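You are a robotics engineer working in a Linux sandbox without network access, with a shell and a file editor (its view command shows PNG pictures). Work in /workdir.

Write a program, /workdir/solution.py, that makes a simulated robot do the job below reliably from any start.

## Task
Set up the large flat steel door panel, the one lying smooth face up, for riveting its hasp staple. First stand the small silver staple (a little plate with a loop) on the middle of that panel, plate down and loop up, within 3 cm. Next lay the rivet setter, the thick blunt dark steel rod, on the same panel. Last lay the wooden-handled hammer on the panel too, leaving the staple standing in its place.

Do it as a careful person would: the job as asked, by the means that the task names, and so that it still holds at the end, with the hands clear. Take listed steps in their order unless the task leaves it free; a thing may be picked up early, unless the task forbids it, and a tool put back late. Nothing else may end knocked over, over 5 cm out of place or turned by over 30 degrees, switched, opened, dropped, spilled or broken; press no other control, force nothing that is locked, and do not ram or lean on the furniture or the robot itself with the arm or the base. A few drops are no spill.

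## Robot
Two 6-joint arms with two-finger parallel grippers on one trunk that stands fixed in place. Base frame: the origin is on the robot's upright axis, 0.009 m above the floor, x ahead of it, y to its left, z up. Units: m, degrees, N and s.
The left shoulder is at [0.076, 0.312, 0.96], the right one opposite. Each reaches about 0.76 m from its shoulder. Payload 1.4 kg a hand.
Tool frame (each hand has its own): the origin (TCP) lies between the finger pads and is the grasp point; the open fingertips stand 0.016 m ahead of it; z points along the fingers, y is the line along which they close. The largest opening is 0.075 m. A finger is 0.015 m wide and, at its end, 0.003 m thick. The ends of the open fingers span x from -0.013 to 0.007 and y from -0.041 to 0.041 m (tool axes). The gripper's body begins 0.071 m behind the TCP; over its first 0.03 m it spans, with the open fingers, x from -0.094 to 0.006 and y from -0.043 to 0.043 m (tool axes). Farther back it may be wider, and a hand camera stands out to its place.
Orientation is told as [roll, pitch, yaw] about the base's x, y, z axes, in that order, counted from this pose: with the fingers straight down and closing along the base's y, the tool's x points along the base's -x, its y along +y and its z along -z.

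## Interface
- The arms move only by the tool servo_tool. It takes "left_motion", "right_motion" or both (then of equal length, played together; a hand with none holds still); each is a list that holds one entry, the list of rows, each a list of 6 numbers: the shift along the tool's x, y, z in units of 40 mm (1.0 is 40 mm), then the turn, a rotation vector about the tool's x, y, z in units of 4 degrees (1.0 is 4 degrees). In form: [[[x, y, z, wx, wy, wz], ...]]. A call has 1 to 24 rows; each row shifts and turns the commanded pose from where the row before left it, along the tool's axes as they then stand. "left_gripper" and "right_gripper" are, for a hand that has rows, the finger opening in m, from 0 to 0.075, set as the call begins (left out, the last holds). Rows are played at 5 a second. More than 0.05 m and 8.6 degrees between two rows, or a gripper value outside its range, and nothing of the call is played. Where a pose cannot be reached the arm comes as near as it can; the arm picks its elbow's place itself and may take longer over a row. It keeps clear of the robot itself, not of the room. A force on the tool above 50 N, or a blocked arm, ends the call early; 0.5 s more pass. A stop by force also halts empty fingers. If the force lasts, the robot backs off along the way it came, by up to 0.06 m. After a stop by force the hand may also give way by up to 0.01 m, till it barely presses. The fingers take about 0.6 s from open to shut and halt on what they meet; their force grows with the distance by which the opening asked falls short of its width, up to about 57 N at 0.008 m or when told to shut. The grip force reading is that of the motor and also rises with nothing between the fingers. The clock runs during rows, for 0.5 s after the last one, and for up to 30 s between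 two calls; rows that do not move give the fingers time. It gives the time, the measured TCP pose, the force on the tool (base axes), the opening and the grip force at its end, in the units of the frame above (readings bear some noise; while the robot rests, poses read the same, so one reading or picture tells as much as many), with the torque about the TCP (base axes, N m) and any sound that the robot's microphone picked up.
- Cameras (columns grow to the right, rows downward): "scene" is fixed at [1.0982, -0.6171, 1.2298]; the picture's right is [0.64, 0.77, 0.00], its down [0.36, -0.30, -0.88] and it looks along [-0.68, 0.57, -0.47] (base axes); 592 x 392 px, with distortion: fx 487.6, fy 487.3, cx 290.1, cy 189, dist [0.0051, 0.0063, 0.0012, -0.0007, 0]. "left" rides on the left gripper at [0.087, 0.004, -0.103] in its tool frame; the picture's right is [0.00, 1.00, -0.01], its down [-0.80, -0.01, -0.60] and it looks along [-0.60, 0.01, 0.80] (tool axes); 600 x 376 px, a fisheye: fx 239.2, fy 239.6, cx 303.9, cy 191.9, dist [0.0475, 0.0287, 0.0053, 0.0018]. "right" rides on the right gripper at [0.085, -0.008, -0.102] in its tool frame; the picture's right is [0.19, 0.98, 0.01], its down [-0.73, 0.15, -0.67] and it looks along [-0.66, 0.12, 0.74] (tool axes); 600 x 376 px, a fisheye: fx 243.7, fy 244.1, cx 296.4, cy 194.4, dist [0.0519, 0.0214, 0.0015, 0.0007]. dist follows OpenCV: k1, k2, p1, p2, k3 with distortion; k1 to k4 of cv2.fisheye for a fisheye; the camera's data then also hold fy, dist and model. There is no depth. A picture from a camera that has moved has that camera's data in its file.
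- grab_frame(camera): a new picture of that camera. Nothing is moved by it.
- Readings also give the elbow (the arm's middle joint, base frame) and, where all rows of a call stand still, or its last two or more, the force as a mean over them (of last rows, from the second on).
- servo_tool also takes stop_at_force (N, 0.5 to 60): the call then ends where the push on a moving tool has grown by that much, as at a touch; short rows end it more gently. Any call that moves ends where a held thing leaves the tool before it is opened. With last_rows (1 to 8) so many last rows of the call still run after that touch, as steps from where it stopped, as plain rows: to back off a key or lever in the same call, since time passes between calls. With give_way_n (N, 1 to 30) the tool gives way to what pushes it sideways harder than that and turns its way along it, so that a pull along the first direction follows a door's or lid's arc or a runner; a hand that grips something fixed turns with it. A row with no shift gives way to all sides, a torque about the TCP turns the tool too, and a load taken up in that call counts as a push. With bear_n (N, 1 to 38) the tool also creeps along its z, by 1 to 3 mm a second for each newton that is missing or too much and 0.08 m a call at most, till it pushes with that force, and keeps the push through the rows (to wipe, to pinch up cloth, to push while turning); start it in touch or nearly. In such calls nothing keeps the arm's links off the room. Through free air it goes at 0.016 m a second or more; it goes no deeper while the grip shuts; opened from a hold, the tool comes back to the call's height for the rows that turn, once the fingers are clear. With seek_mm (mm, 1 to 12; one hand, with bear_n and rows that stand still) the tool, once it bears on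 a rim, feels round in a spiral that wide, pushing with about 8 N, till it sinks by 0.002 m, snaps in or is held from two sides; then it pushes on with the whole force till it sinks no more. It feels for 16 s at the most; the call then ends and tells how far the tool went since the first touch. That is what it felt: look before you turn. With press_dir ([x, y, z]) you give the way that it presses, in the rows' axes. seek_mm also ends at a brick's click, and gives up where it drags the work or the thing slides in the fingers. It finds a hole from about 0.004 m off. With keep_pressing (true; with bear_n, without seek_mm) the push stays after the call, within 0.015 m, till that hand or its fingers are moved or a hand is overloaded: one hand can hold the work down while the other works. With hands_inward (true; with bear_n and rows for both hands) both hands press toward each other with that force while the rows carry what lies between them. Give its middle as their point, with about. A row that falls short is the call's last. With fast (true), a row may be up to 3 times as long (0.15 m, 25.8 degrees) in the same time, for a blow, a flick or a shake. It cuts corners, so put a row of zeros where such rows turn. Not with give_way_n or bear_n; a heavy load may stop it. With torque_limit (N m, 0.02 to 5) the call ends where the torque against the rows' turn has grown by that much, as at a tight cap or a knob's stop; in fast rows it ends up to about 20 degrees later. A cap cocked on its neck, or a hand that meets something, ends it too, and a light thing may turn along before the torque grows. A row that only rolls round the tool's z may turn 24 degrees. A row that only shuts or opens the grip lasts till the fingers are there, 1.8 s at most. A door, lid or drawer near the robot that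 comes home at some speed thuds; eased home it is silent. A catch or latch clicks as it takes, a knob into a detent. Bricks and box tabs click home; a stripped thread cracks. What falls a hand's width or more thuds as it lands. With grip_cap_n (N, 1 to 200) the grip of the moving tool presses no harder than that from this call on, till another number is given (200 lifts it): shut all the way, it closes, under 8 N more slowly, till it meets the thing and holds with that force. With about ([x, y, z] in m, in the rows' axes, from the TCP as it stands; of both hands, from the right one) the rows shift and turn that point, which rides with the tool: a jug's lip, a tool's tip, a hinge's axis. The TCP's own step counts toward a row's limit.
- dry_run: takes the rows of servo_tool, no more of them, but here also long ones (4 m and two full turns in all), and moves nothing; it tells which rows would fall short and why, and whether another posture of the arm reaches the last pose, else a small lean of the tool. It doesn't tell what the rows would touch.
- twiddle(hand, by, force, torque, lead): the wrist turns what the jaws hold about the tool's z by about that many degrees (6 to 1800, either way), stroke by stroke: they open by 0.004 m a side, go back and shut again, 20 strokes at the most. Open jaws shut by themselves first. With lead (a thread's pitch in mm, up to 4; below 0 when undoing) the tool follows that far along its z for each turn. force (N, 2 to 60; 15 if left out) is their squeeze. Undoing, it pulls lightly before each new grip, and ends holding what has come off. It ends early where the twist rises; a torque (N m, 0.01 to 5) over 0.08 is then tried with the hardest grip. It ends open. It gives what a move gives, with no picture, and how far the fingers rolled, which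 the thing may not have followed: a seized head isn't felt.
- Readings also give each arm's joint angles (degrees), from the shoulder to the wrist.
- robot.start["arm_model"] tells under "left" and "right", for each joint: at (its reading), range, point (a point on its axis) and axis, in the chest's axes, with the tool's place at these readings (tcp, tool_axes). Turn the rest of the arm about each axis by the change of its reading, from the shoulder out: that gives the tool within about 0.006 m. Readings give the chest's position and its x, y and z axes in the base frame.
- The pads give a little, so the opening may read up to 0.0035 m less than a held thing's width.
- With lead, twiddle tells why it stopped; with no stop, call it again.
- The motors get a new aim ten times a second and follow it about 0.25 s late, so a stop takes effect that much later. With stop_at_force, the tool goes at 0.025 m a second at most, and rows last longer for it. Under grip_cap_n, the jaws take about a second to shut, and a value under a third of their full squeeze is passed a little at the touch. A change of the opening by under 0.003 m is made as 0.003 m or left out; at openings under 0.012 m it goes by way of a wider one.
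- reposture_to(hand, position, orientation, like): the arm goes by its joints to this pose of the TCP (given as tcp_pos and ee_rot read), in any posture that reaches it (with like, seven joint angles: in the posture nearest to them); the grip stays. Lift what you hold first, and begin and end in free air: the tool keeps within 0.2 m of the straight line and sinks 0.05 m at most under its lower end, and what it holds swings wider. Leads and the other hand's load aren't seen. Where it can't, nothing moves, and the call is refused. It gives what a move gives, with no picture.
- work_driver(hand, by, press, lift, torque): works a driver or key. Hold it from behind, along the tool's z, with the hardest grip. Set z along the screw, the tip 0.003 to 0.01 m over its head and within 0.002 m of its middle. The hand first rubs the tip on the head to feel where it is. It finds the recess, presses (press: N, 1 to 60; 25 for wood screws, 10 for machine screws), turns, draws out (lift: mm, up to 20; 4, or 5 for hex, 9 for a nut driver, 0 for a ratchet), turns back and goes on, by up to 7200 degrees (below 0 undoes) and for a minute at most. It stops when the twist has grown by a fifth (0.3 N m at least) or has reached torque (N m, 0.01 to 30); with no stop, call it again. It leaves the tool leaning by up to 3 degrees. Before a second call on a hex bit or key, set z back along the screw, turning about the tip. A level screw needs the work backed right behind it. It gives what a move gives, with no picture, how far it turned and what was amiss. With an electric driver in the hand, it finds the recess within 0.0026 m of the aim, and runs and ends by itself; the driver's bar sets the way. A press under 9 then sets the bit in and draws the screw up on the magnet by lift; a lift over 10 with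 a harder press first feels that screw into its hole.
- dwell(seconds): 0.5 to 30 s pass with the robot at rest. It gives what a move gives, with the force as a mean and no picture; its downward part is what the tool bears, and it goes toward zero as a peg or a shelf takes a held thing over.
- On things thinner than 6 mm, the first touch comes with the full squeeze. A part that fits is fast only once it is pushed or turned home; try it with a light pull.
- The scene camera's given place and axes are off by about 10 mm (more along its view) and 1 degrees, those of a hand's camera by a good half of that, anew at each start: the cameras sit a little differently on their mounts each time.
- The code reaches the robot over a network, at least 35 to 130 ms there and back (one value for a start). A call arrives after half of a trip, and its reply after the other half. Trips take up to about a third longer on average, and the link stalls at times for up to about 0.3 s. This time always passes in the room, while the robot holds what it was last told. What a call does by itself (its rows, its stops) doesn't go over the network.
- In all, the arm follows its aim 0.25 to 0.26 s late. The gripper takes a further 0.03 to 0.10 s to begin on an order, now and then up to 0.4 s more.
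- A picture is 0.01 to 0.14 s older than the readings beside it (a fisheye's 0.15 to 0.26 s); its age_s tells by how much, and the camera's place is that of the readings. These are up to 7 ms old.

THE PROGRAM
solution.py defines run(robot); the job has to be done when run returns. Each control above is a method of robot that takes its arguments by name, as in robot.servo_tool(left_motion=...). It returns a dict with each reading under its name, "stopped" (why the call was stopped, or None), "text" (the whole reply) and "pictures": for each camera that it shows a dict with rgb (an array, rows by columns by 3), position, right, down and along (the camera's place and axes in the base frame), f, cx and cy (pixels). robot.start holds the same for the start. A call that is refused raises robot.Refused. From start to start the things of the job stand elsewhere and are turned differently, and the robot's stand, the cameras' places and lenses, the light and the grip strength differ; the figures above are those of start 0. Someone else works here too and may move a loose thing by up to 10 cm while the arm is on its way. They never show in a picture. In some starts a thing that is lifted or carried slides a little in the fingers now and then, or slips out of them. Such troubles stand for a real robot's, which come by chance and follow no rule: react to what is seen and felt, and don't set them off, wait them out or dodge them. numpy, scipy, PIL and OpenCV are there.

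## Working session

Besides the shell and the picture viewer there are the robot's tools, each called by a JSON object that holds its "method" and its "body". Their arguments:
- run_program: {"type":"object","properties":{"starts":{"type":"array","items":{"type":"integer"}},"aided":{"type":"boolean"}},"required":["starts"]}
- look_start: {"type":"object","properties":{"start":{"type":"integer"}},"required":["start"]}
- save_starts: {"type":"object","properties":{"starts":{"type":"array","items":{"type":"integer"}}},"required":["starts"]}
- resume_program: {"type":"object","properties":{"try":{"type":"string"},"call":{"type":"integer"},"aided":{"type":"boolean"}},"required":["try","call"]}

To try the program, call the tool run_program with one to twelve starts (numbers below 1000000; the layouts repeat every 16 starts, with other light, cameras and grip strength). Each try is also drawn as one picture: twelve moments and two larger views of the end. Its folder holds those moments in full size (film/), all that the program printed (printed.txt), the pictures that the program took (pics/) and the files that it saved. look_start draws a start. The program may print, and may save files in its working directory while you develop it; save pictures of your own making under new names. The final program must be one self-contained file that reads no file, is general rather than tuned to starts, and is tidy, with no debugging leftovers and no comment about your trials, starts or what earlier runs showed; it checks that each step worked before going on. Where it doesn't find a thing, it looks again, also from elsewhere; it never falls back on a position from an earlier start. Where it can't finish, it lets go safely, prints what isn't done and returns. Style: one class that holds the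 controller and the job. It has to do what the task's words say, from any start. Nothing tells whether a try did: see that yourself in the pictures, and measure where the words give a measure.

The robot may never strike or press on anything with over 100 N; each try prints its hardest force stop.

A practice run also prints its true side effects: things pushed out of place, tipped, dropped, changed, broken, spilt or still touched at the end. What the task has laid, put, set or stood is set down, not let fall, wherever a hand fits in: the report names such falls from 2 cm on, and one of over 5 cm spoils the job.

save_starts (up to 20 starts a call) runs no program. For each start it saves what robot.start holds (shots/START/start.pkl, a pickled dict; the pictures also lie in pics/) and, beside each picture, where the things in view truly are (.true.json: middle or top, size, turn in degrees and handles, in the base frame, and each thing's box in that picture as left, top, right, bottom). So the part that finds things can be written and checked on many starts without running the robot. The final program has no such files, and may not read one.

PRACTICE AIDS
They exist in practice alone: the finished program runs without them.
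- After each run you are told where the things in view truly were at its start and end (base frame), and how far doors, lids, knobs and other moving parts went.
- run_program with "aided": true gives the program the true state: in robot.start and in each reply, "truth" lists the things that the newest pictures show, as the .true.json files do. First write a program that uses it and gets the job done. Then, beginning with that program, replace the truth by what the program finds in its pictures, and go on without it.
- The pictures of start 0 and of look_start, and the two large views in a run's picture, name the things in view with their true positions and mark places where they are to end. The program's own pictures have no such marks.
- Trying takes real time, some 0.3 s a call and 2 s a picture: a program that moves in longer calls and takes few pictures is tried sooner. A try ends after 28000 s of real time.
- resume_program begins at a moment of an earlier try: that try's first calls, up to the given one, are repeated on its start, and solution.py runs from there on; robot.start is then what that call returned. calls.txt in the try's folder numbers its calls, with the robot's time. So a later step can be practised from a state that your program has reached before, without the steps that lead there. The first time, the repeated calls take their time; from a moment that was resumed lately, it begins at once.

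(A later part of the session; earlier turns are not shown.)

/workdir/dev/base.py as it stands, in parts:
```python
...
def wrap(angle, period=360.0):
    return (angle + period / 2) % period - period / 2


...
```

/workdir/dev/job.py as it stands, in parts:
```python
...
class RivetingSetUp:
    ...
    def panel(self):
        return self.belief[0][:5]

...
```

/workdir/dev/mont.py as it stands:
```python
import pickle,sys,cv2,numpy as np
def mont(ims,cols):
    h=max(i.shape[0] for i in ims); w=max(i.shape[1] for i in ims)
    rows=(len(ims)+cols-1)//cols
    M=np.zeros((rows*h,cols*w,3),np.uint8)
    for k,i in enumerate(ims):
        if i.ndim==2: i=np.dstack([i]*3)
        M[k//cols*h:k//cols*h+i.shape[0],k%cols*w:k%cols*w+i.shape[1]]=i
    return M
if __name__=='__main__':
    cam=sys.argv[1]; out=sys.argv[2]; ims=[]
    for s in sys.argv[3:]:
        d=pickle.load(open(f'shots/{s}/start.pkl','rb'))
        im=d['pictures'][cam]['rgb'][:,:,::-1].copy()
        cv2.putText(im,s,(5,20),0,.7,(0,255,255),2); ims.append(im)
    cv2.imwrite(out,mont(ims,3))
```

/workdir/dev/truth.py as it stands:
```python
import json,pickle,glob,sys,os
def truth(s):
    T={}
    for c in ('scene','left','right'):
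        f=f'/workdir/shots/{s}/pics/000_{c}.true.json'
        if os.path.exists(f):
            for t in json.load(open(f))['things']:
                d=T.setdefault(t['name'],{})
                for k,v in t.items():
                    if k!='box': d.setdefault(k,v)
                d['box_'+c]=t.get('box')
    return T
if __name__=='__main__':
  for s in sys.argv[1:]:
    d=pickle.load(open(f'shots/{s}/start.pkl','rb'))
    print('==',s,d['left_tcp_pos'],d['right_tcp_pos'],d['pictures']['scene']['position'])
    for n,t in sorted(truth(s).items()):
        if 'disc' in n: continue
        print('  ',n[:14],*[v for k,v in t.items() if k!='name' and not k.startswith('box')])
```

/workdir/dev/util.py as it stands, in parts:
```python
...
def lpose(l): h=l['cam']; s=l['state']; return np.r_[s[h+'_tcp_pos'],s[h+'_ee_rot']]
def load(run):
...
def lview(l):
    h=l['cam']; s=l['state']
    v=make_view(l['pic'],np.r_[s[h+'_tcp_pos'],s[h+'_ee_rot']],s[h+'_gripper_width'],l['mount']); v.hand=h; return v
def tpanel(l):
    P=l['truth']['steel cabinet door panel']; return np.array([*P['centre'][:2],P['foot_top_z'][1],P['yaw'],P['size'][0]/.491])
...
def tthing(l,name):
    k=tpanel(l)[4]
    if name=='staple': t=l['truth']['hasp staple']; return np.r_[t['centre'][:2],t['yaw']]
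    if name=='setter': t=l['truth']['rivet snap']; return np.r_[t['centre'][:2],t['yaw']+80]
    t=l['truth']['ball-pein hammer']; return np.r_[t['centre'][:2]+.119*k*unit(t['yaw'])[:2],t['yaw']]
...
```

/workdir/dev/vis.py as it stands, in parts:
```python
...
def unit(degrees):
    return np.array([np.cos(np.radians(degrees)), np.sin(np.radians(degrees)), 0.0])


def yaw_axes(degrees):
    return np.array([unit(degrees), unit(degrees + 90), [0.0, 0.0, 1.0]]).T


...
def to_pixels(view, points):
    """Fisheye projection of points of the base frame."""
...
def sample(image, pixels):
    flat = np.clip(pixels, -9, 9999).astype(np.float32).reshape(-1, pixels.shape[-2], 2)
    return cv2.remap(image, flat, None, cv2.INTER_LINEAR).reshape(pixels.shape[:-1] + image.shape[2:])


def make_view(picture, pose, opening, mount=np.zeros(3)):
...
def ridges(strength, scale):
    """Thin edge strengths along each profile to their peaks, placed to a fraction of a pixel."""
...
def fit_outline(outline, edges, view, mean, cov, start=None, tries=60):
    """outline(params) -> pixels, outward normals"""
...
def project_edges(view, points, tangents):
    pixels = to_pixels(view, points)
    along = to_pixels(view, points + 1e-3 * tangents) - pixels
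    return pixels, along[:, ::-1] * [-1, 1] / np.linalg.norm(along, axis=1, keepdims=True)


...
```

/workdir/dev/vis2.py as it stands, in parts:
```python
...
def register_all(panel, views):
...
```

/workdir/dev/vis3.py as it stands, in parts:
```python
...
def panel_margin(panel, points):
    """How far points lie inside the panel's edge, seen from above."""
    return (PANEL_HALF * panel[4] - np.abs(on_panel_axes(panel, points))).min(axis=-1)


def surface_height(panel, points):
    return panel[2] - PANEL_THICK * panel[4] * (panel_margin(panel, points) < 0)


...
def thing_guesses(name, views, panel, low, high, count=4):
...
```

```bash
cd /workdir; cd dev; python - <<'E'
from truth import truth
for s in list(range(0,32))+list(range(100,120)):
    T=truth(s)
    t=T.get('hasp staple'); h=T.get('ball-pein hammer'); r=T.get('rivet snap')
    if s>=100 or s<16: print(s,s%16,t and (t['centre'],t['yaw'],t.get('tilt')),h and (h['centre'][:2],h['yaw'],h.get('tilt')), r and (r['centre'][:2],r.get('tilt')))
E
ls ../shots/107 ../shots/107/pics ../shots/117/pics; cd ..; grep -c "" runs/007*/printed.txt; grep -E "!!|FAILED|blocked|no hand|^mount|^panel" runs/007*/printed.txt | cut -c10-200
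```

```text
0 0 ([0.474, 0.322, 0.723], -60.0, 0) ([0.475, -0.412], 4.0, 2) ([0.577, 0.331], 87)
1 1 ([0.395, 0.29, 0.758], -41.0, 0) ([0.513, -0.389], 75.0, 2) ([0.555, 0.342], 87)
2 2 ([0.462, 0.459, 0.758], 67.0, 0) ([0.446, -0.291], -15.0, 2) ([0.516, 0.398], 87)
3 3 ([0.321, 0.468, 0.766], -63.0, 0) ([0.425, -0.335], -8.0, 2) ([0.503, 0.378], 87)
4 4 ([0.352, 0.37, 0.751], -35.0, 0) ([0.452, -0.324], -7.0, 2) ([0.494, 0.331], 87)
5 5 ([0.515, 0.408, 0.809], 96.0, 0) ([0.477, -0.496], 17.0, 2) ([0.604, 0.307], 87)
6 6 ([0.492, 0.263, 0.837], 174.0, 0) ([0.598, -0.436], 11.0, 2) ([0.665, 0.319], 87)
7 7 ([0.417, 0.46, 0.771], -25.0, 0) ([0.385, -0.327], 7.0, 3) ([0.531, 0.375], 87)
8 8 ([0.443, 0.355, 0.863], 149.0, 0) ([0.391, -0.533], 12.0, 2) ([0.597, 0.267], 87)
9 9 ([0.472, 0.289, 0.828], 124.0, 0) ([0.36, -0.445], -22.0, 2) ([0.568, 0.276], 87)
10 10 ([0.434, 0.3, 0.844], -72.0, 0) ([0.455, -0.435], 6.0, 2) ([0.541, 0.351], 87)
11 11 None None None
12 12 ([0.416, 0.433, 0.768], 17.0, 0) ([0.449, -0.343], 24.0, 2) ([0.532, 0.37], 87)
13 13 ([0.507, 0.421, 0.746], -39.0, 0) ([0.502, -0.334], 11.0, 2) ([0.563, 0.366], 87)
14 14 ([0.351, 0.481, 0.745], -100.0, 0) ([0.444, -0.338], 0.0, 2) ([0.493, 0.347], 87)
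15 15 ([0.387, 0.4, 0.816], -115.0, 0) ([0.522, -0.442], 19.0, 2) ([0.563, 0.359], 87)
100 4 ([0.352, 0.37, 0.751], -35.0, 0) ([0.452, -0.324], -7.0, 2) ([0.494, 0.331], 87)
101 5 ([0.515, 0.408, 0.809], 96.0, 0) ([0.477, -0.496], 17.0, 2) ([0.604, 0.307], 87)
102 6 ([0.492, 0.263, 0.837], 174.0, 0) ([0.598, -0.436], 11.0, 2) ([0.665, 0.319], 87)
103 7 ([0.417, 0.46, 0.771], -25.0, 0) ([0.385, -0.327], 7.0, 3) ([0.531, 0.375], 87)
104 8 ([0.443, 0.355, 0.863], 149.0, 0) ([0.391, -0.533], 12.0, 2) ([0.597, 0.267], 87)
105 9 ([0.472, 0.289, 0.828], 124.0, 0) ([0.36, -0.445], -22.0, 2) ([0.568, 0.276], 87)
106 10 ([0.434, 0.3, 0.844], -72.0, 0) ([0.455, -0.435], 6.0, 2) ([0.541, 0.352], 87)
107 11 None None None
108 12 ([0.416, 0.433, 0.768], 17.0, 0) ([0.449, -0.343], 24.0, 2) ([0.532, 0.37], 87)
109 13 ([0.507, 0.421, 0.746], -39.0, 0) ([0.502, -0.335], 11.0, 2) ([0.563, 0.366], 87)
110 14 ([0.351, 0.481, 0.745], -100.0, 0) ([0.444, -0.338], 0.0, 2) ([0.493, 0.347], 87)
111 15 ([0.387, 0.4, 0.816], -115.0, 0) ([0.522, -0.442], 19.0, 2) ([0.563, 0.359], 87)
112 0 ([0.474, 0.322, 0.723], -60.0, 0) ([0.475, -0.412], 4.0, 2) ([0.577, 0.332], 87)
113 1 ([0.395, 0.29, 0.758], -41.0, 0) ([0.513, -0.389], 75.0, 2) ([0.555, 0.342], 87)
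114 2 ([0.462, 0.459, 0.758], 67.0, 0) ([0.446, -0.291], -15.0, 2) ([0.516, 0.398], 87)
115 3 ([0.32, 0.468, 0.766], -63.0, 0) ([0.425, -0.335], -8.0, 2) ([0.503, 0.378], 87)
116 4 ([0.352, 0.37, 0.751], -35.0, 0) ([0.452, -0.324], -7.0, 2) ([0.494, 0.331], 87)
117 5 None None None
118 6 ([0.492, 0.263, 0.837], 174.0, 0) ([0.598, -0.436], 11.0, 2) ([0.665, 0.32], 87)
119 7 ([0.417, 0.459, 0.771], -25.0, 0) ([0.385, -0.327], 7.0, 3) ([0.531, 0.375], 87)
../shots/107:
pics
start.pkl

../shots/107/pics:
000_left.json
000_left.png
000_right.json
000_right.png
000_scene.json
000_scene.png

../shots/117/pics:
000_left.json
000_left.png
000_right.json
000_right.png
000_scene.json
000_scene.png
runs/007_start1/printed.txt:158
runs/007_start10/printed.txt:158
runs/007_start12/printed.txt:170
runs/007_start13/printed.txt:164
runs/007_start14/printed.txt:162
runs/007_start15/printed.txt:158
runs/007_start2/printed.txt:165
runs/007_start22/printed.txt:87
runs/007_start38/printed.txt:118
runs/007_start8/printed.txt:150
start1/printed.txt:mount left [-0.0015 -0.0044 -0.0015] 0.8739522165227588
start1/printed.txt:mount right [-0.0005 -0.006   0.0066] 0.8658812495861535
start1/printed.txt:panel [75, 366, 73, 364, 75, 365, 74, 364, 74, 366, 0, 0, 74, 366, 0, 0]
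start10/printed.txt:mount left [ 0.0028 -0.004   0.01  ] 0.8345648635327427
start10/printed.txt:mount right [0.0038 0.0034 0.0001] 0.8769911513810433
start10/printed.txt:panel [277, 0, 0, 0, 278, 0, 0, 0, 277, 0, 278, 50, 0, 0, 278, 0]
start12/printed.txt:mount left [-0.0089 -0.0001  0.0112] 0.8060452407981473
start12/printed.txt:mount right [ 0.0008 -0.0014  0.0016] 0.8112248058546786
start12/printed.txt:panel [76, 344, 76, 343, 76, 345, 0, 0, 76, 345, 0, 0, 76, 344, 74, 269]
start12/printed.txt:!! stopped in row 5 (right hand): the held thing left the tool; the commanded pose is now the measured one []
start12/printed.txt:FAILED
start12/printed.txt:!! stopped in row 4 (right hand): the held thing left the tool; the commanded pose is now the measured one []
start12/printed.txt:FAILED
start13/printed.txt:mount left [-0.0061 -0.0034  0.004 ] 0.8743939751212497
start13/printed.txt:mount right [ 0.0002 -0.0039  0.004 ] 0.8210156843392354
start13/printed.txt:panel [0, 363, 0, 362, 0, 363, 0, 362, 0, 363, 0, 0, 0, 362, 0, 184]
start13/printed.txt:FAILED
start14/printed.txt:mount left [-0.001   0.0061  0.0001] 0.8557205472179629
start14/printed.txt:mount right [ 0.0029 -0.0018 -0.0074] 0.8421924137812878
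start14/printed.txt:panel [0, 322, 0, 320, 0, 322, 0, 211, 0, 322, 0, 0, 0, 322, 0, 154]
start15/printed.txt:mount left [-0.0022 -0.0016  0.0082] 0.7796974662420296
start15/printed.txt:mount right [-0.0065  0.0031  0.0173] 0.8967642553272949
start15/printed.txt:panel [0, 385, 0, 0, 0, 386, 0, 0, 0, 386, 0, 385, 0, 387, 0, 0]
start15/printed.txt:   blocked off [ 5.4  1.7  3.8  0.9 -1.  -0.5] lag [15.6  5.2 16.1] w 0.0258 load 0.0
start15/printed.txt:FAILED
start15/printed.txt:!! stopped in row 7 (right hand): the held thing left the tool; the commanded pose is now the measured one []
start15/printed.txt:FAILED
start15/printed.txt:!! stopped in row 4 (left hand): the held thing left the tool; the commanded pose is now the measured one []
start2/printed.txt:mount left [-0.0048 -0.0001  0.006 ] 0.8924382203766122
start2/printed.txt:mount right [0.0008 0.0029 0.003 ] 0.7823505536608044
start2/printed.txt:panel [0, 350, 0, 0, 0, 350, 0, 0, 0, 350, 0, 0, 0, 349, 0, 349]
start2/printed.txt:!! stopped in row 6 (right hand): the held thing left the tool; the commanded pose is now the measured one []
start2/printed.txt:FAILED
start22/printed.txt:mount left [-0.0017  0.0024  0.0077] 0.8127353571357795
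start22/printed.txt:mount right [ 0.0044 -0.0047 -0.0021] 0.8460721557352889
start22/printed.txt:panel [0, 334, 0, 0, 0, 278, 0, 0, 55, 343, 0, 343, 0, 345, 0, 0]
start22/printed.txt:no hand can bring the hammer to the panel
start22/printed.txt:no hand can bring the staple to the panel
start22/printed.txt:no hand can bring the hammer to the panel
start22/printed.txt:no hand can bring the staple to the panel
start38/printed.txt:mount left [-0.0038  0.0034  0.0021] 0.7977896946056733
start38/printed.txt:mount right [ 0.0055 -0.001   0.0056] 0.7917418138250315
start38/printed.txt:panel [0, 0, 153, 298, 0, 0, 0, 0, 71, 349, 0, 0, 0, 349, 0, 0]
start38/printed.txt:no hand can bring the hammer to the panel
start38/printed.txt:no hand can bring the hammer to the panel
start8/printed.txt:mount left [-0.0038 -0.0043  0.0083] 0.8808044927540343
start8/printed.txt:mount right [0.002  0.002  0.0016] 0.8947839297041487
start8/printed.txt:panel [0, 303, 0, 0, 0, 301, 0, 0, 0, 304, 0, 0, 0, 303, 0, 0]
start8/printed.txt:FAILED
```

```bash
cd /workdir && grep -vE "bear|^mount|^panel" runs/007_start22/printed.txt | cut -c1-190 | head -48
```

```text
 truth staple [0.492, 0.263, 0.837] 174.0 0 panel [0.652, -0.042, 0.843] [  0.656  -0.043   0.862 -85.751   1.144]
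staple left cost 3.0 gap 0.012 rise 0.045 [  0.491   0.255   0.852   0.    -41.     84.   ] [  0.649  -0.036   0.884   0.    -51.    -29.695] spot [ 0.66  -0.042  0.862] 60 0.3s
   down off [ 0.5 -0.5  0.5 -0.7  0.   0.4] lag [ 0.8 -1.2  7.3] w 0.0266 load 0.0
   settled off [ 0.5 -0.5  0.5 -0.7  0.   0.4] lag [ 0.8 -1.2  7.3] w 0.0266 load 0.0
   shut off [-0.1  0.1  0.6 -0.6 -0.1  0.4] lag [-0.6  0.5  0.1] w 0.0011 load 0.0
   held [0.668, -0.031, 0.876] 60.0 10 foot over panel 0.001
   near off [-0.7 -0.8 11.5 -0.  -0.3  0.1] lag [ 1.9 -2.1 14.5] w 0.0011 load -0.6
   step off [ 1.3 -1.4 11.4 -0.  -0.7  0.1] lag [ 0.9 -1.8 14.5] w 0.0011 load 0.0
 truth staple [0.675, -0.034, 0.871] 60.0 0 panel [0.652, -0.042, 0.843] [  0.655  -0.041   0.862 -85.874   1.144]
 truth setter [0.665, 0.319, 0.841] -85.0 87 panel [0.652, -0.042, 0.843] [  0.655  -0.046   0.863 -85.871   1.143]
setter left cost 1.9 gap 0.055 rise 0.045 [  0.659   0.319   0.852   0.    -32.     -5.   ] [  0.636   0.137   0.884   0.    -32.    -10.871] spot [0.641 0.136 0.863] -11 0.4s
   down off [-0.3 -0.1 -2.8 -0.3  0.3  0.1] lag [-0.9 -1.1 -5.2] w 0.0518 load 0.0
   settled off [-0.7 -0.4 -1.6 -0.2  0.1  0.1] lag [ -1.8  -1.7 -10.1] w 0.0518 load 0.0
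   shut off [-1.7 -1.6 -2.5 -0.4  0.4  0.3] lag [-1.  -1.2 -1. ] w 0.0261 load 0.0
   held [0.65, 0.14, 0.903] -81.0 83 foot over panel 0.011
   near off [ 2.9  0.9  9.  -0.2 -0.8  0.2] lag [-11.5   4.5 -22.3] w 0.0261 load 4.0
   step off [-1.4  0.4  1.3 -0.2  0.4  0. ] lag [0.6 0.8 4.7] w 0.0259 load 0.0
   step off [-1.5  0.7  0.9 -0.2  0.4  0. ] lag [0.5 1.1 7.3] w 0.0259 load 0.0
 truth setter [0.642, 0.143, 0.875] -90.0 87 panel [0.652, -0.042, 0.843] [  0.657  -0.048   0.864 -85.748   1.141]
 truth hammer [0.598, -0.436, 0.839] 11.0 2 panel [0.652, -0.042, 0.843] [  0.656  -0.049   0.864 -85.871   1.142]
hammer right cost 9.8 gap 0.001 rise 0.045 [  0.678  -0.42    0.851   0.    -44.     11.   ] [  0.575  -0.232   0.882   0.    -44.    -70.871] spot [ 0.593 -0.283  0.864] -71 0.4s
   down off [-0.6 -0.5  4.7 -0.  -0.4  0.1] lag [-0.8  2.  -5.9] w 0.0517 load 0.0
   settled off [-0.4  0.6 -1.7  0.2  0.2  0. ] lag [0.2 1.5 7.4] w 0.0517 load 0.0
   shut off [ 0.1  1.1 -1.5  0.2  0.3 -0. ] lag [0.5 0.5 0.2] w 0.0227 load 0.0
   held [0.554, -0.154, 0.889] -72.0 1 foot over panel 0.006
   near off [ 2.6  0.3  3.8  0.4 -0.  -0.2] lag [ -4.8   4.9 -22.5] w 0.0227 load 4.8
   step off [ 1.9  0.1  2.2  1.1  0.1 -0.6] lag [3.6 0.8 5.2] w 0.0227 load 0.0
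   step off [ 1.9  0.   2.1  1.2 -0.  -0.6] lag [3.6 0.7 8.1] w 0.0227 load 0.0
 truth hammer [0.553, -0.155, 0.872] -72.0 2 panel [0.652, -0.042, 0.843] [  0.653  -0.044   0.864 -85.672   1.14 ]
 truth hammer [0.553, -0.155, 0.872] -72.0 2 panel [0.652, -0.042, 0.843] [  0.652  -0.044   0.864 -85.629   1.14 ]
no hand can bring the hammer to the panel
 truth setter [0.642, 0.143, 0.875] -90.0 87 panel [0.652, -0.042, 0.843] [  0.654  -0.046   0.864 -85.682   1.138]
setter left cost 1.4 gap 0.063 rise 0.013 [  0.636   0.144   0.885   0.    -32.    -10.   ] [  0.624   0.367   0.852   0.    -32.     55.084] spot [0.628 0.371 0.832] 55 0.0s
   down off [-1.2 -1.8 -2.8  0.1  0.4  0. ] lag [-1.2 -1.7  6.4] w 0.052 load 0.0
   settled off [ 0.3 -0.2 -1.8  0.   0.  -0. ] lag [-0.2 -3.2 -5.4] w 0.052 load 0.0
   shut off [-1.7 -1.8 -1.  -0.1  0.2 -0.1] lag [-2.  -1.5  0.8] w 0.0263 load 0.0
   held [0.627, 0.359, 0.892] -27.0 87 foot over panel 0.002
   near off [-1.2 -3.2 -1.   0.5  0.8 -1. ] lag [ -9.   -5.1 -18.9] w 0.0261 load 2.5
   step off [-2.5 -3.4 -3.1  0.1  0.6 -0.8] lag [-3.3 -5.7  0.4] w 0.0261 load 0.0
   step off [-2.4 -3.5 -3.1  0.2  0.6 -0.7] lag [-3.2 -5.8  3.4] w 0.0261 load 0.0
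   step off [-2.7 -3.7 -3.3 -0.   0.5 -0.7] lag [-3.5 -5.9  6.2] w 0.0261 load 0.0
   step off [-0.6 -3.2 -3.4 -0.5  0.  -0.4] lag [-1.4 -5.4  9.2] w 0.0261 load 0.0
 truth setter [0.631, 0.361, 0.841] -25.0 87 panel [0.652, -0.042, 0.843] [  0.654  -0.041   0.864 -85.477   1.139]
 truth staple [0.675, -0.034, 0.871] 60.0 0 panel [0.652, -0.042, 0.843] [  0.652  -0.041   0.864 -85.804   1.14 ]
no hand can bring the staple to the panel
 truth hammer [0.553, -0.155, 0.872] -72.0 2 panel [0.652, -0.042, 0.843] [  0.65   -0.041   0.864 -85.398   1.139]
no hand can bring the hammer to the panel
 truth setter [0.631, 0.361, 0.841] -25.0 87 panel [0.652, -0.042, 0.843] [  0.652  -0.042   0.864 -85.812   1.14 ]
```

```bash
cd /workdir && for s in 13 8 15; do echo == $s; grep -B7 -A2 -E "FAILED" runs/007_start$s/printed.txt | cut -c1-170; done; echo; grep -B4 -A4 "row 4 (left" runs/007_start15/printed.txt | cut -c1-170; grep -h -A2 "!!" runs/007_start{12,2}/printed.txt | cut -c1-100;  grep -h -B6 "!!" runs/007_start{12,2}/printed.txt | grep truth | cut -c1-70
```

```text
== 13
   near off [ 9.1  4.1 16.6  1.7  0.9 -0.1] lag [-2.7 -3.4 -6.6] w 0.0236 load 6.0
   step off [-2.1 -2.3  0.5 -0.7 -0.3  0.1] lag [4.4 0.4 3.6] w 0.0236 load 0.0
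   step off [-2.  -2.3  0.2 -0.7 -0.3  0.1] lag [4.5 0.4 6.3] w 0.0236 load 0.0
   step off [-2.1 -2.1 -0.3 -0.7 -0.3  0.1] lag [4.4 0.6 8.8] w 0.0236 load 0.0
 truth setter [0.491, 0.477, 0.749] -148.0 87 panel [0.524, 0.047, 0.751] [  0.523   0.05    0.766 -83.828   1.02 ]
 truth staple [0.486, 0.348, 0.746] -159.0 0 panel [0.524, 0.047, 0.751] [  0.516   0.053   0.766 -83.964   1.02 ]
staple left cost 1.0 gap 0.025 rise 0.042 [  0.485   0.351   0.76    0.     -8.    -69.   ] [  0.572   0.421   0.76    0.     -8.    -58.653] spot [0.574 0.418 0.737] -14
FAILED
 truth staple [0.404, 0.34, 0.746] -179.0 0 panel [0.524, 0.047, 0.751] [  0.516   0.053   0.766 -83.964   1.02 ]
 truth staple [0.404, 0.34, 0.746] -179.0 0 panel [0.524, 0.047, 0.751] [  0.519   0.047   0.766 -84.025   1.02 ]
== 8
mount left [-0.0038 -0.0043  0.0083] 0.8808044927540343
mount right [0.002  0.002  0.0016] 0.8947839297041487
panel [0, 303, 0, 0, 0, 301, 0, 0, 0, 304, 0, 0, 0, 303, 0, 0]
 truth staple [0.443, 0.355, 0.863] 149.0 0 panel [0.486, -0.08, 0.869] [  0.486  -0.083   0.885 -98.564   1.175]
staple left cost 1.4 gap 0.031 rise 0.046 [  0.44    0.349   0.875   0.    -32.     59.   ] [  0.485  -0.078   0.907   0.    -32.    -41.615] spot [ 0.49  -0.082  0.885] 
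FAILED
 truth staple [0.462, 0.306, 0.863] 151.0 0 panel [0.486, -0.08, 0.869] [  0.485  -0.084   0.885 -98.701   1.174]
 truth staple [0.462, 0.306, 0.863] 151.0 0 panel [0.486, -0.08, 0.869] [  0.485  -0.084   0.885 -98.726   1.174]
== 15
mount left [-0.0022 -0.0016  0.0082] 0.7796974662420296
mount right [-0.0065  0.0031  0.0173] 0.8967642553272949
panel [0, 385, 0, 0, 0, 386, 0, 0, 0, 386, 0, 385, 0, 387, 0, 0]
 truth staple [0.387, 0.4, 0.816] -115.0 0 panel [0.548, 0.001, 0.822] [  0.549   0.005   0.836 -85.37    1.134]
staple left cost 1.0 gap 0.085 rise 0.045 [  0.382   0.402   0.828   0.    -23.    -25.   ] [  0.548   0.009   0.859   0.    -23.    -30.772] spot [0.553 0.006 0.836] -12
   down off [ 3.7  1.3  4.5  0.3 -0.6 -0. ] lag [4.7 1.4 8.3] w 0.0258 load 0.0
   blocked off [ 5.4  1.7  3.8  0.9 -1.  -0.5] lag [15.6  5.2 16.1] w 0.0258 load 0.0
FAILED
 truth staple [0.392, 0.411, 0.816] -115.0 0 panel [0.548, 0.001, 0.822] [  0.548   0.005   0.836 -85.287   1.134]
 truth staple [0.392, 0.411, 0.816] -115.0 0 panel [0.548, 0.001, 0.822] [  0.549   0.006   0.836 -85.293   1.134]
--
 truth setter [0.548, 0.185, 0.853] -90.0 87 panel [0.548, 0.001, 0.822] [  0.558   0.003   0.837 -85.159   1.137]
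 truth hammer [0.522, -0.442, 0.818] 19.0 2 panel [0.548, 0.001, 0.822] [  0.555   0.005   0.837 -85.141   1.135]
hammer right cost 2.9 gap 0.062 rise 0.045 [  0.601  -0.415   0.826   0.    -23.     19.   ] [  0.496  -0.132   0.858   0.    -23.    -70.141] spot [ 0.514 -0.181  0.837]
   down off [-0.6 -0.3  2.1  0.  -0.2 -0. ] lag [-1.1  0.6 -3.2] w 0.0513 load 0.0
   settled off [-0.5  0.1  2.   0.  -0.2 -0. ] lag [-1.5  0.7 -1.2] w 0.0513 load 0.0
   shut off [ 0.7 -1.6  1.7 -0.3 -0.4 -0. ] lag [ 1.2 -1.7 -0.3] w 0.0224 load 0.0
!! stopped in row 7 (right hand): the held thing left the tool; the commanded pose is now the measured one []
FAILED
 truth hammer [0.522, -0.444, 0.818] 22.0 2 panel [0.548, 0.001, 0.822] [  0.553   0.005   0.838 -85.145   1.134]
 truth hammer [0.522, -0.444, 0.818] 22.0 2 panel [0.548, 0.001, 0.822] [  0.552   0.005   0.838 -85.118   1.134]

   bear off [ 5.3 -2.4 -3.6 -0.4 -0.  -0.5] lag [ -4.2  -2.4 -20. ] w 0.0224 load 6.6
   bear off [ 7.3 -1.3 -0.3 -0.8 -0.  -0.7] lag [ -4.2  -2.4 -19. ] w 0.0224 load 6.7
   held [0.489, 0.379, 0.842] -27.0 104 foot over panel -0.033
   near off [12.2  0.3 23.8 -2.7 -1.2 -0.4] lag [-1.2 -1.8  1.6] w 0.0218 load 6.7
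!! stopped in row 4 (left hand): the held thing left the tool; the commanded pose is now the measured one []
   step off [11.1 -0.7 27.1 -3.  -1.1  0.1] lag [ 0.3 -0.4  2.8] w 0.0 load 0.0
   step off [11.2 -0.5 26.9 -3.1 -1.2  0.1] lag [ 0.4 -0.2  5.6] w 0.0 load 0.0
   step off [12.6 -1.  26.6 -3.5 -1.1  0.2] lag [ 1.8 -0.6  8.4] w 0.0 load 0.0
 truth setter [0.496, 0.38, 0.82] -15.0 87 panel [0.548, 0.001, 0.822] [  0.554   0.001   0.839 -84.846   1.129]
!! stopped in row 5 (right hand): the held thing left the tool; the commanded pose is now the measur
FAILED
 truth hammer [0.44, -0.299, 0.769] 15.0 2 panel [0.51, 0.038, 0.773] [  0.51    0.038   0.785 -86.7
--
!! stopped in row 4 (right hand): the held thing left the tool; the commanded pose is now the measur
FAILED
 truth hammer [0.375, -0.213, 0.801] -24.0 13 panel [0.51, 0.038, 0.773] [  0.51    0.037   0.786 -8
--
!! stopped in row 6 (right hand): the held thing left the tool; the commanded pose is now the measur
FAILED
 truth hammer [0.352, -0.245, 0.757] -17.0 2 panel [0.501, 0.069, 0.763] [  0.499   0.071   0.776 -8
 truth staple [0.459, 0.384, 0.758] 101.0 0 panel [0.501, 0.069, 0.763
 truth hammer [0.361, -0.246, 0.758] -19.0 2 panel [0.501, 0.069, 0.76
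```

```bash
cd /workdir; grep -B14 "row 4 (left" runs/007_start15/printed.txt | cut -c1-150 | head -11; echo; for f in runs/00[67]*/printed.txt; do awk -v f=$f '/^(staple|setter|hammer)/{n=$1} /shut/{w0=$(NF-2)} /bear/{w=$(NF-2)} /   held/{printf "%s:%.1f,%d,%d ", substr(n,1,2), (w-w0)*1000, $6, $NF*1000} END{print f}' $f; done
```

```text
   step off [-5.5  1.5  1.7  0.3  0.9 -0.1] lag [-2.9  0.8  7.8] w 0.0224 load 0.0
 truth hammer [0.357, -0.396, 0.812] 3.0 4 panel [0.548, 0.001, 0.822] [  0.547   0.005   0.839 -85.343   1.133]
 truth setter [0.548, 0.185, 0.853] -90.0 87 panel [0.548, 0.001, 0.822] [  0.554   0.003   0.839 -85.371   1.131]
setter left cost 0.3 gap 0.107 rise 0.013 [  0.545   0.185   0.86    0.     -8.    -10.   ] [ 0.471  0.382  0.828  0.    -8.    72.086] spot [0.472 0.
   down off [-1.3 -0.9  1.1  0.2  0.  -0.1] lag [-1.9 -2.7 -9. ] w 0.0517 load 0.0
   settled off [-1.3 -0.9  1.1  0.2  0.  -0.1] lag [-1.9 -2.7 -9. ] w 0.0517 load 0.0
   shut off [-1.2 -0.6  0.1  0.6  0.1 -0.3] lag [ 0.1  0.1 -1. ] w 0.0258 load 0.0
   bear off [ 3.3 -0.8  3.1  0.1 -1.  -0.3] lag [ -3.2  -0.1 -12.5] w 0.0258 load 3.6
   bear off [  0.6  -2.8 -10.8   0.3   0.8  -1. ] lag [ -5.   -2.1 -22.9] w 0.0258 load 5.2
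   bear off [ 3.7 -3.2 -1.4 -0.5 -0.4 -0.6] lag [ -4.8  -2.7 -17.6] w 0.0224 load 5.6
   bear off [ 5.3 -2.4 -3.6 -0.4 -0.  -0.5] lag [ -4.2  -2.4 -20. ] w 0.0224 load 6.6

st:0.0,1,14 se:-0.4,84,3 ha:0.0,1,15 ha:0.0,5,11 se:0.0,87,6 st:0.0,1,18 ha:0.0,1,5 se:0.0,86,7 st:0.0,1,14 runs/006_start19/printed.txt
st:0.0,1,15 se:0.0,86,13 ha:0.0,1,11 ha:0.0,2,8 se:0.0,87,7 st:0.0,0,15 ha:0.0,6,-3 se:0.0,86,1 st:0.0,2,26 runs/007_start1/printed.txt
st:0.0,1,8 se:0.0,87,1 ha:0.0,2,5 ha:0.0,2,6 se:0.0,86,9 st:0.0,1,2 ha:0.0,2,17 se:0.0,87,13 st:0.0,2,19 runs/007_start10/printed.txt
st:0.0,2,15 se:0.0,86,7 ha:0.0,5,13 ha:0.0,14,11 se:0.0,86,16 st:0.0,3,28 ha:0.0,2,6 se:0.0,85,-1 st:0.0,0,7 runs/007_start12/printed.txt
st:0.0,1,9 se:0.0,85,9 ha:0.0,2,12 ha:-0.1,2,8 se:0.0,87,5 st:0.0,1,15 ha:0.0,5,-3 se:0.0,87,0 st:0.0,1,10 runs/007_start13/printed.txt
st:0.0,1,14 se:0.0,86,9 ha:0.0,0,18 ha:0.0,2,10 se:0.0,87,-7 st:0.0,1,20 ha:0.0,1,9 se:0.0,87,3 st:0.0,1,16 runs/007_start14/printed.txt
st:0.0,1,10 se:0.0,81,7 ha:0.0,3,5 ha:0.0,3,8 se:-3.4,104,-33 st:0.0,2,14 ha:0.0,5,-1 se:0.0,84,10 st:0.0,2,-7 runs/007_start15/printed.txt
st:0.0,1,16 se:0.0,85,17 ha:0.0,0,21 ha:0.0,1,12 se:0.0,84,11 st:0.0,0,16 ha:0.0,2,8 se:0.0,87,18 st:0.0,2,23 runs/007_start2/printed.txt
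st:0.0,10,1 se:0.0,83,11 ha:0.0,1,6 se:0.0,87,2 se:0.0,86,-8 runs/007_start22/printed.txt
st:0.0,9,-2 se:0.0,85,-2 ha:0.0,2,-44 se:-0.2,87,-15 st:0.0,2,12 se:0.0,85,2 st:0.0,1,-1 runs/007_start38/printed.txt
st:0.0,1,11 se:0.0,84,15 ha:0.0,2,-40 ha:0.0,2,7 se:-0.3,86,1 st:0.0,0,18 ha:0.0,2,3 se:0.0,87,11 st:0.0,2,21 runs/007_start8/printed.txt
```

```bash
cd /workdir/dev
cat > mkdata.py <<'E'
# builds data/<run>.pkl : list of dict(pic,pose,opening,mount,hand,place,axes,panel,tag,things{name:(x,y,yaw,tilt,seen)})
from util import *
NAMES={'staple':'hasp staple','setter':'rivet snap','hammer':'ball-pein hammer'}
os.makedirs('data',exist_ok=True)
for f in sorted(glob.glob('/workdir/runs/*/log.pkl'))[int(sys.argv[1])::2]:
    run=f.split('/')[-2]
    if os.path.exists(f'data/{run}.pkl') or run<'004': continue
    if run<'006':
        L=load(run); P=pickle.load(open('placed.pkl','rb'))[run]
    else:
        L=pickle.load(open(f,'rb')); M={l['cam']:l['mount'] for l in L if 'mount' in l}
        for l in L: l['mount']=M[l['cam']]
        _,b,V=register_all(L[5]['placed'][2],[lview(l) for l in L[:4]])
        P=[(v.place,v.axes,b[0][:5]) for v in V]+[l.get('placed') for l in L[4:]]
    out=[]
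    for i,(l,p) in enumerate(zip(L,P)):
        d=dict(run=run,i=i,pic=l['pic'],pose=lpose(l),opening=l['state'][l['cam']+'_gripper_width'],mount=l['mount'],hand=l['cam'],tag=l['tag'],placed=p,tpanel=tpanel(l),things={})
        for n,N in NAMES.items():
            if N in l['truth']:
                t=tthing(l,n); d['things'][n]=dict(pose=t,tilt=l['truth'][N].get('tilt'),z=l['truth'][N]['centre'][2],seen=N in l['seen'])
        out.append(d)
    pickle.dump(out,open(f'data/{run}.pkl','wb'))
E
cat >> util.py <<'E'
def data(pat='*'):
    for f in sorted(glob.glob(f'/workdir/dev/data/{pat}.pkl')): yield from pickle.load(open(f,'rb'))
def dview(d):
    v=make_view(d['pic'],d['pose'],d['opening'],d['mount']); v.hand=d['hand']
    if d['placed']: v.place,v.axes,v.panel=d['placed']
    return v
E
export OMP_NUM_THREADS=1; python mkdata.py 0 & python mkdata.py 1; wait; ls data | wc -l
cat > t9.py <<'E'
from util import *
import collections
print(collections.Counter(d['tag'] for d in data()))
ims=[]
for n,half,lift,tag in (('hammer',.06,.014,'ha_view'),('setter',.06,.014,'se_hover'),('staple',.03,.001,'st_view')):
  c=0
  for d in data('007_start[128]*'):
    if d['tag']==tag and d['i']%5==1 and c<(12 if n=='staple' else 6):
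        c+=1; v=dview(d); T=d['things'][n]['pose']; o=np.r_[T[:2],0]; o[2]=surface_height(v.panel,o)+lift
        g=np.linspace(-half,half,300)*v.panel[4]
        im=sample(v.rgb,to_pixels(v,o+g[None,:,None]*unit(T[2])-g[:,None,None]*unit(T[2]+90)))[:,:,::-1].astype('uint8').copy()
        for t in np.arange(-half,half,.01): x=int((t+half)/2/half*300); im[:6,x]=im[x,:6]=(0,255,255)
        ims.append(im)
cv2.imwrite('a.png',mont(ims,6))
E
python t9.py
```

```text
23
Counter({'st_view': 98, 'ha_view': 94, 'se_view': 92, 'S': 66, 'st_hover': 46, 'se_hover': 46, 'se_over': 45, 'ha_hover': 45, 'P': 44, 'st_over': 43, 'ha_over': 41, 'A': 24, 'C': 24, 'B': 24, 'E': 24, 'st_down': 12, 'st_held': 12, 'st_after': 12, 'se_down': 12, 'se_held': 12, 'se_after': 12, 'ha_down': 12, 'ha_held': 12, 'ha_after': 12})
```

View /workdir/dev/a.png

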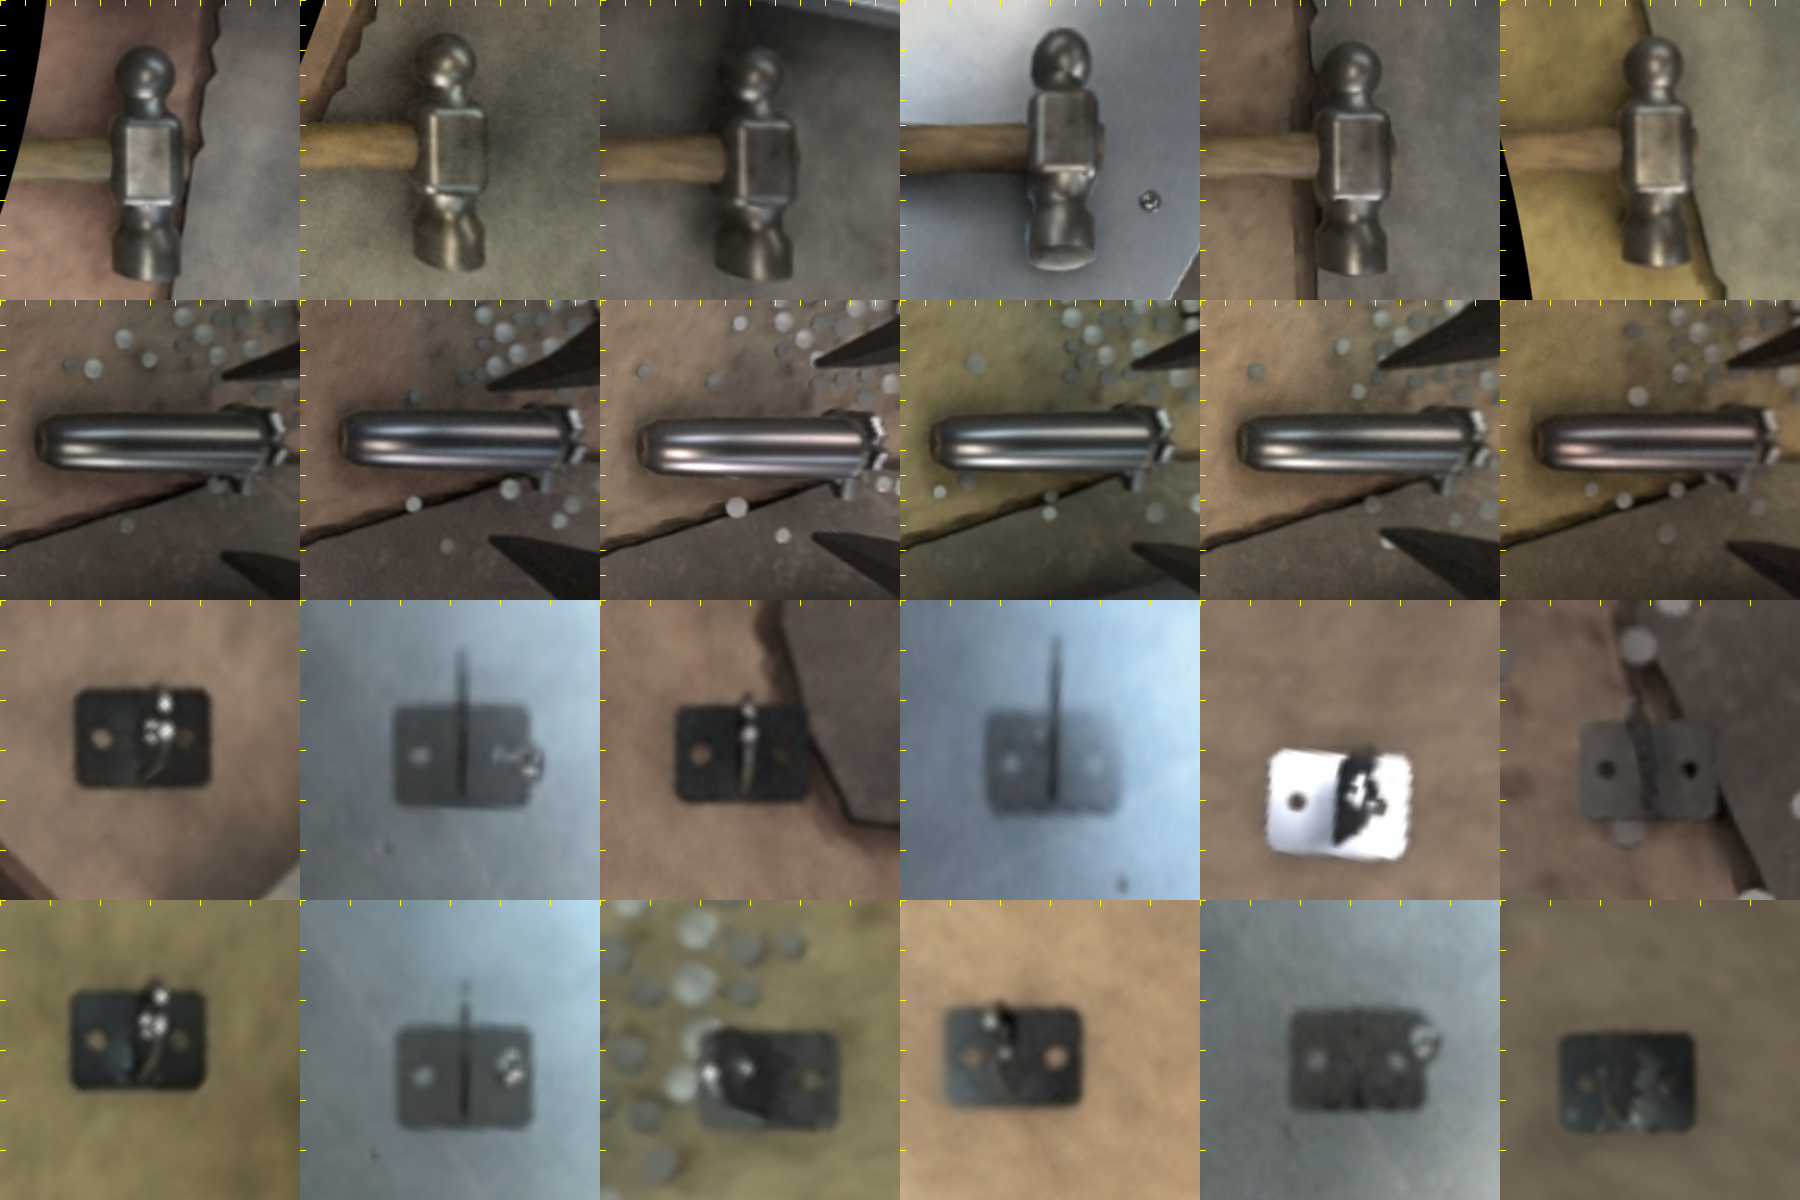

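```bash
cd /workdir/dev
cat > vis4.py <<'E'
from vis3 import *


def both_sides(start, end, radii, count):
    """The two outlines of a rod."""
    line = np.linspace((*start, radii[0]), (*end, radii[1]), count) / 1000
    return [line, line[::-1]]


def and_opposite(curve):
    curve = np.asarray(curve) / 1000
    return [curve, curve * [-1, -1, 1, 1]]


def arc(centre, first, second, degrees, count):
    angles = np.radians(np.linspace(*degrees, count))[:, None]
    return np.c_[centre + np.cos(angles) * first + np.sin(angles) * second, np.zeros(count)]


# Curves that bound each thing, counter-clockwise from above: x, y, z and the radius of the rounding, given in mm.
CURVES = {
    "staple": [*and_opposite(np.linspace((11, 9.9, 1, 0), (-11, 9.9, 1, 0), 12)),
               *and_opposite(np.linspace((13.6, -7.5, 1, 0), (13.6, 7.5, 1, 0), 9)),
               *and_opposite(arc((8.3, 0, 1), (1.9, 0, 0), (0, -1.9, 0), (0, 315), 8)),
               *and_opposite(arc((0, 0, 12.3), (0, 7.5, 0), (0, 0, 7.5), (-20, 200), 10))[:1]],
    "setter": [*both_sides((-29, 0, 13.5), (29, 0, 13.5), (11.6, 11.6), 20),
               *and_opposite(np.linspace((33, -5, 13.5, 11), (33, 5, 13.5, 11), 6))],
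    "hammer": [*both_sides((0, -12, 14), (0, 12, 14), (13.5, 13.5), 7)[1:],
               *both_sides((0, 30, 14), (0, 40, 14), (12.4, 12.4), 4), *both_sides((0, -40, 14), (0, -30, 14), (12.4, 12.4), 4),
               *and_opposite(np.linspace((5, 34, 14, 12), (-5, 34, 14, 12), 5)),
               *both_sides((-65, 0, 13), (-20, 0, 14), (9.3, 8.6), 12),
               *both_sides((-150, 0, 11), (-80, 0, 12), (11.5, 9.8), 10),
               *both_sides((-235, 0, 9), (-160, 0, 11), (12.5, 11.7), 10)],
}


def make_thing(name, origin, yaw):
    return SimpleNamespace(name=name, origin=np.asarray(origin, float), yaw=yaw, axes=yaw_axes(yaw))


def silhouette(view, thing, scale):
    """Points of the thing's outline as the view has it, with their tangents and outward normals."""
    curves = CURVES[thing.name]
    model = np.vstack(curves) * scale
    points = model[:, :3] @ thing.axes.T + thing.origin
    tangents = np.vstack([np.gradient(c[:, :3], axis=0) for c in curves]) @ thing.axes.T
    normals = np.cross(points - view.place, tangents)
    normals /= np.linalg.norm(normals, axis=1, keepdims=True)
    return points + model[:, 3:] * normals, tangents, normals


def thing_edges(step):
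    light, blue, red = np.moveaxis(step, -1, 0)
    return ridges(np.sqrt(np.maximum(-light, 0.4 * light) ** 2 + 4 * blue ** 2 + 4 * red ** 2), 0.08)


def fit_thing(name, view, panel, guess):
    height = surface_height(panel, np.r_[guess[:2], 0])

    def outline(p):
        return project_edges(view, *silhouette(view, make_thing(name, (*p[:2], height), p[2]), p[3])[:2])

    spread = {"staple": (0.002, 0.002, 8), "setter": (0.004, 0.004, 5), "hammer": (0.004, 0.004, 2.5)}[name]
    fit = fit_outline(outline, thing_edges, view, np.r_[guess, panel[4]], np.diag(np.r_[spread, 0.025] ** 2), tries=40)
    thing = make_thing(name, (*fit.params[:2], height), fit.params[2])
    thing.scale, thing.match = fit.params[3], fit.match
    return thing


def profiles(view, thing):
    points, _, normals = silhouette(view, thing, thing.scale)
    pixels = to_pixels(view, points[:, None] + np.arange(-0.012, 0.0121, 0.0005)[:, None] * normals[:, None])
    return sample(view.tone, pixels), sample(view.free, pixels)
E
cat > t10.py <<'E'
from util import *
from vis4 import *
out=[]; t0=time.time()
for d in list(data())[int(sys.argv[1])::2]:
    tag=d['tag']
    if not d['placed'] or tag[-4:] in('down','held','_over') or tag.endswith('_over'): continue
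    v=dview(d); P=v.panel
    for n in CURVES:
        if n not in d['things']: continue
        T=d['things'][n]['pose']; o=np.r_[T[:2],0]; o[2]=surface_height(P,o)
        if '_' in tag:
            if tag[:2]!=n[:2]: continue
            low,high=T[:2]-(.3 if n=='hammer' else .17),T[:2]+(.3 if n=='hammer' else .17)
        elif tag in 'SBE': low,high=((.12,-.05),(.85,.8)) if d['hand']=='left' else ((.12,-.8),(.85,.05))
        else: continue
        G=thing_guesses(n,[v],P,low,high,6)
        for rank,(s,g) in enumerate(G+[(0,T)]):
          for turn in ((0,90) if n=='staple' else (0,180) if n=='hammer' else (0,)):
            th=fit_thing(n,v,P,g+[0,0,turn]); tone,free=profiles(v,th)
            out.append(dict(run=d['run'],i=d['i'],tag=tag,name=n,rank=rank,prop=s,thing=th,tone=tone.astype('f2'),free=free>.99,err=np.linalg.norm(th.origin[:2]-T[:2]),dyaw=wrap(th.yaw-T[2],360 if n=='hammer' else 180),ray=th.origin-v.place,onpanel=panel_margin(P,th.origin)>0,tilt=d['things'][n]['tilt'],hand=d['hand'],panel=P))
pickle.dump(out,open(f'cues{sys.argv[1]}.pkl','wb')); print(len(out),time.time()-t0)
E
export OMP_NUM_THREADS=1; timeout 570 python t10.py 0 & timeout 570 python t10.py 1; wait
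```

```text
4690 227.33591508865356
4648 227.69235157966614
```

```bash
cd /workdir/dev && cat > t11.py <<'E'
from util import *
from vis4 import *
C=[c for k in (0,1) for c in pickle.load(open(f'cues{k}.pkl','rb'))]
def good(c): return c['err']<(.013 if c['name']=='staple' else .018) and abs(c['dyaw'])<12
def split(c): return np.split(np.arange(len(c['tone'])),np.cumsum([len(k) for k in CURVES[c['name']]])[:-1])
def coh(c,slack=2,h=1,eps=.04):
    t=c['tone'].astype('f4')*[1,2,2]; f=c['free']; a=24-slack; b=25+slack
    st=(t[:,a-h:b-h]-t[:,a+h:b+h])*(f[:,a-h:b-h]&f[:,a+h:b+h])[...,None]
    q=[];o=[];S=[]
    for ix in split(c):
        m=(st[ix].mean(0)**2).sum(1); j=np.argmax(m); q.append(m[j]/((st[ix,j]**2).sum(1).mean()+eps**2)); o.append((j-slack)*.5 if f[ix,24].all() else np.nan); S.append(st[ix,j].mean(0))
    return np.array(q),np.array(o),np.array(S)
if __name__=='__main__':
  for n in CURVES:
    for close in (True,False):
        X=[c for c in C if c['name']==n and ('_' in c['tag'])==close]
        T=[c for c in X if c['rank']==6 and good(c) and c['free'][:,24].mean()>.5 and np.linalg.norm(c['ray'])<.45]
        keys={(c['run'],c['i']) for c in T}
        ranks=[min([c['rank'] for c in X if (c['run'],c['i'])==k and good(c)]) for k in keys]
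        print(n,close,len(keys),'rank hist',np.bincount(ranks),'scale',np.mean([c['thing'].scale/c['panel'][4] for c in T]).round(3),'dyaw',np.percentile([c['dyaw'] for c in T],[2,16,50,84,98]),'err',np.percentile([c['err']*1e3 for c in T],[50,90,99]))
        if close:
            R=[coh(c,8) for c in T]
            print('  off',np.nanmedian([r[1] for r in R],0),'\n  sd ',np.nanstd([r[1] for r in R],0)); R=[coh(c,3) for c in T]
            print('  q  ',np.median([r[0] for r in R],0),'\n  q10',np.percentile([r[0] for r in R],10,0),'\n  L  ',np.median([r[2][:,0] for r in R],0))
            print('  neg',np.median([coh(c,3)[0] for c in X if c['err']>.03],0))
E
python t11.py
```

```text
staple True 152 rank hist [139   0   1   1   0   0  11] scale 1.005 dyaw [-2.474 -0.88  -0.068  0.771  3.018] err [3.149 6.226 8.442]
  off [ 0.    0.    0.    0.    0.5   0.25 -0.5 ] 
  sd  [0.919 0.998 1.109 1.021 1.834 1.84  1.304]
  q   [0.859 0.895 0.912 0.936 0.857 0.88  0.447] 
  q10 [0.443 0.497 0.368 0.504 0.302 0.325 0.149] 
  L   [-0.102 -0.148 -0.092 -0.121 -0.012 -0.036  0.008]
  neg [0.216 0.204 0.248 0.259 0.153 0.156 0.168]
staple False 54 rank hist [45  2  1  2  0  1  3] scale 0.999 dyaw [-5.079 -1.681 -0.085  1.204  4.096] err [2.93  4.855 7.839]
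setter True 149 rank hist [139   9   0   0   0   0   1] scale 0.992 dyaw [-3.492 -0.969  0.154  1.461  5.783] err [2.772 5.553 8.945]
  off [-1.5  -0.25  0.    0.  ] 
  sd  [1.207 1.785 2.609 1.604]
  q   [0.841 0.871 0.749 0.919] 
  q10 [0.602 0.732 0.429 0.657] 
  L   [ 0.19  -0.146 -0.059 -0.188]
  neg [0.507 0.354 0.154 0.185]
setter False 57 rank hist [33  0  4  5  1  1 13] scale 0.989 dyaw [-3.685 -1.899 -0.452  1.108  4.651] err [3.162 5.3   7.476]
hammer True 138 rank hist [48 20 11  6  7  5 41] scale 0.995 dyaw [-1.649 -0.923 -0.36   0.231  0.664] err [3.197 5.89  8.593]
  off [-1.5  -2.25 -0.5   1.    0.5  -1.    1.    0.    0.    0.25  0.    0.25  0.5 ] 
  sd  [2.527 1.663 1.735 1.375 1.57  1.111 2.109 0.628 0.821 1.048 0.908 0.39  0.723]
  q   [0.252 0.645 0.738 0.876 0.807 0.733 0.388 0.769 0.713 0.459 0.466 0.    0.   ] 
  q10 [0.099 0.118 0.379 0.    0.224 0.    0.    0.569 0.369 0.    0.    0.    0.   ] 
  L   [-0.029 -0.083 -0.102 -0.141 -0.099 -0.1   -0.049  0.076  0.01   0.006 -0.019  0.     0.   ]
  neg [0.473 0.46  0.617 0.509 0.51  0.294 0.284 0.114 0.113 0.067 0.053 0.028 0.033]
hammer False 43 rank hist [17  6  2  3  3  1 11] scale 0.993 dyaw [-1.102 -0.685 -0.235  0.276  0.967] err [2.818 6.485 7.299]
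```

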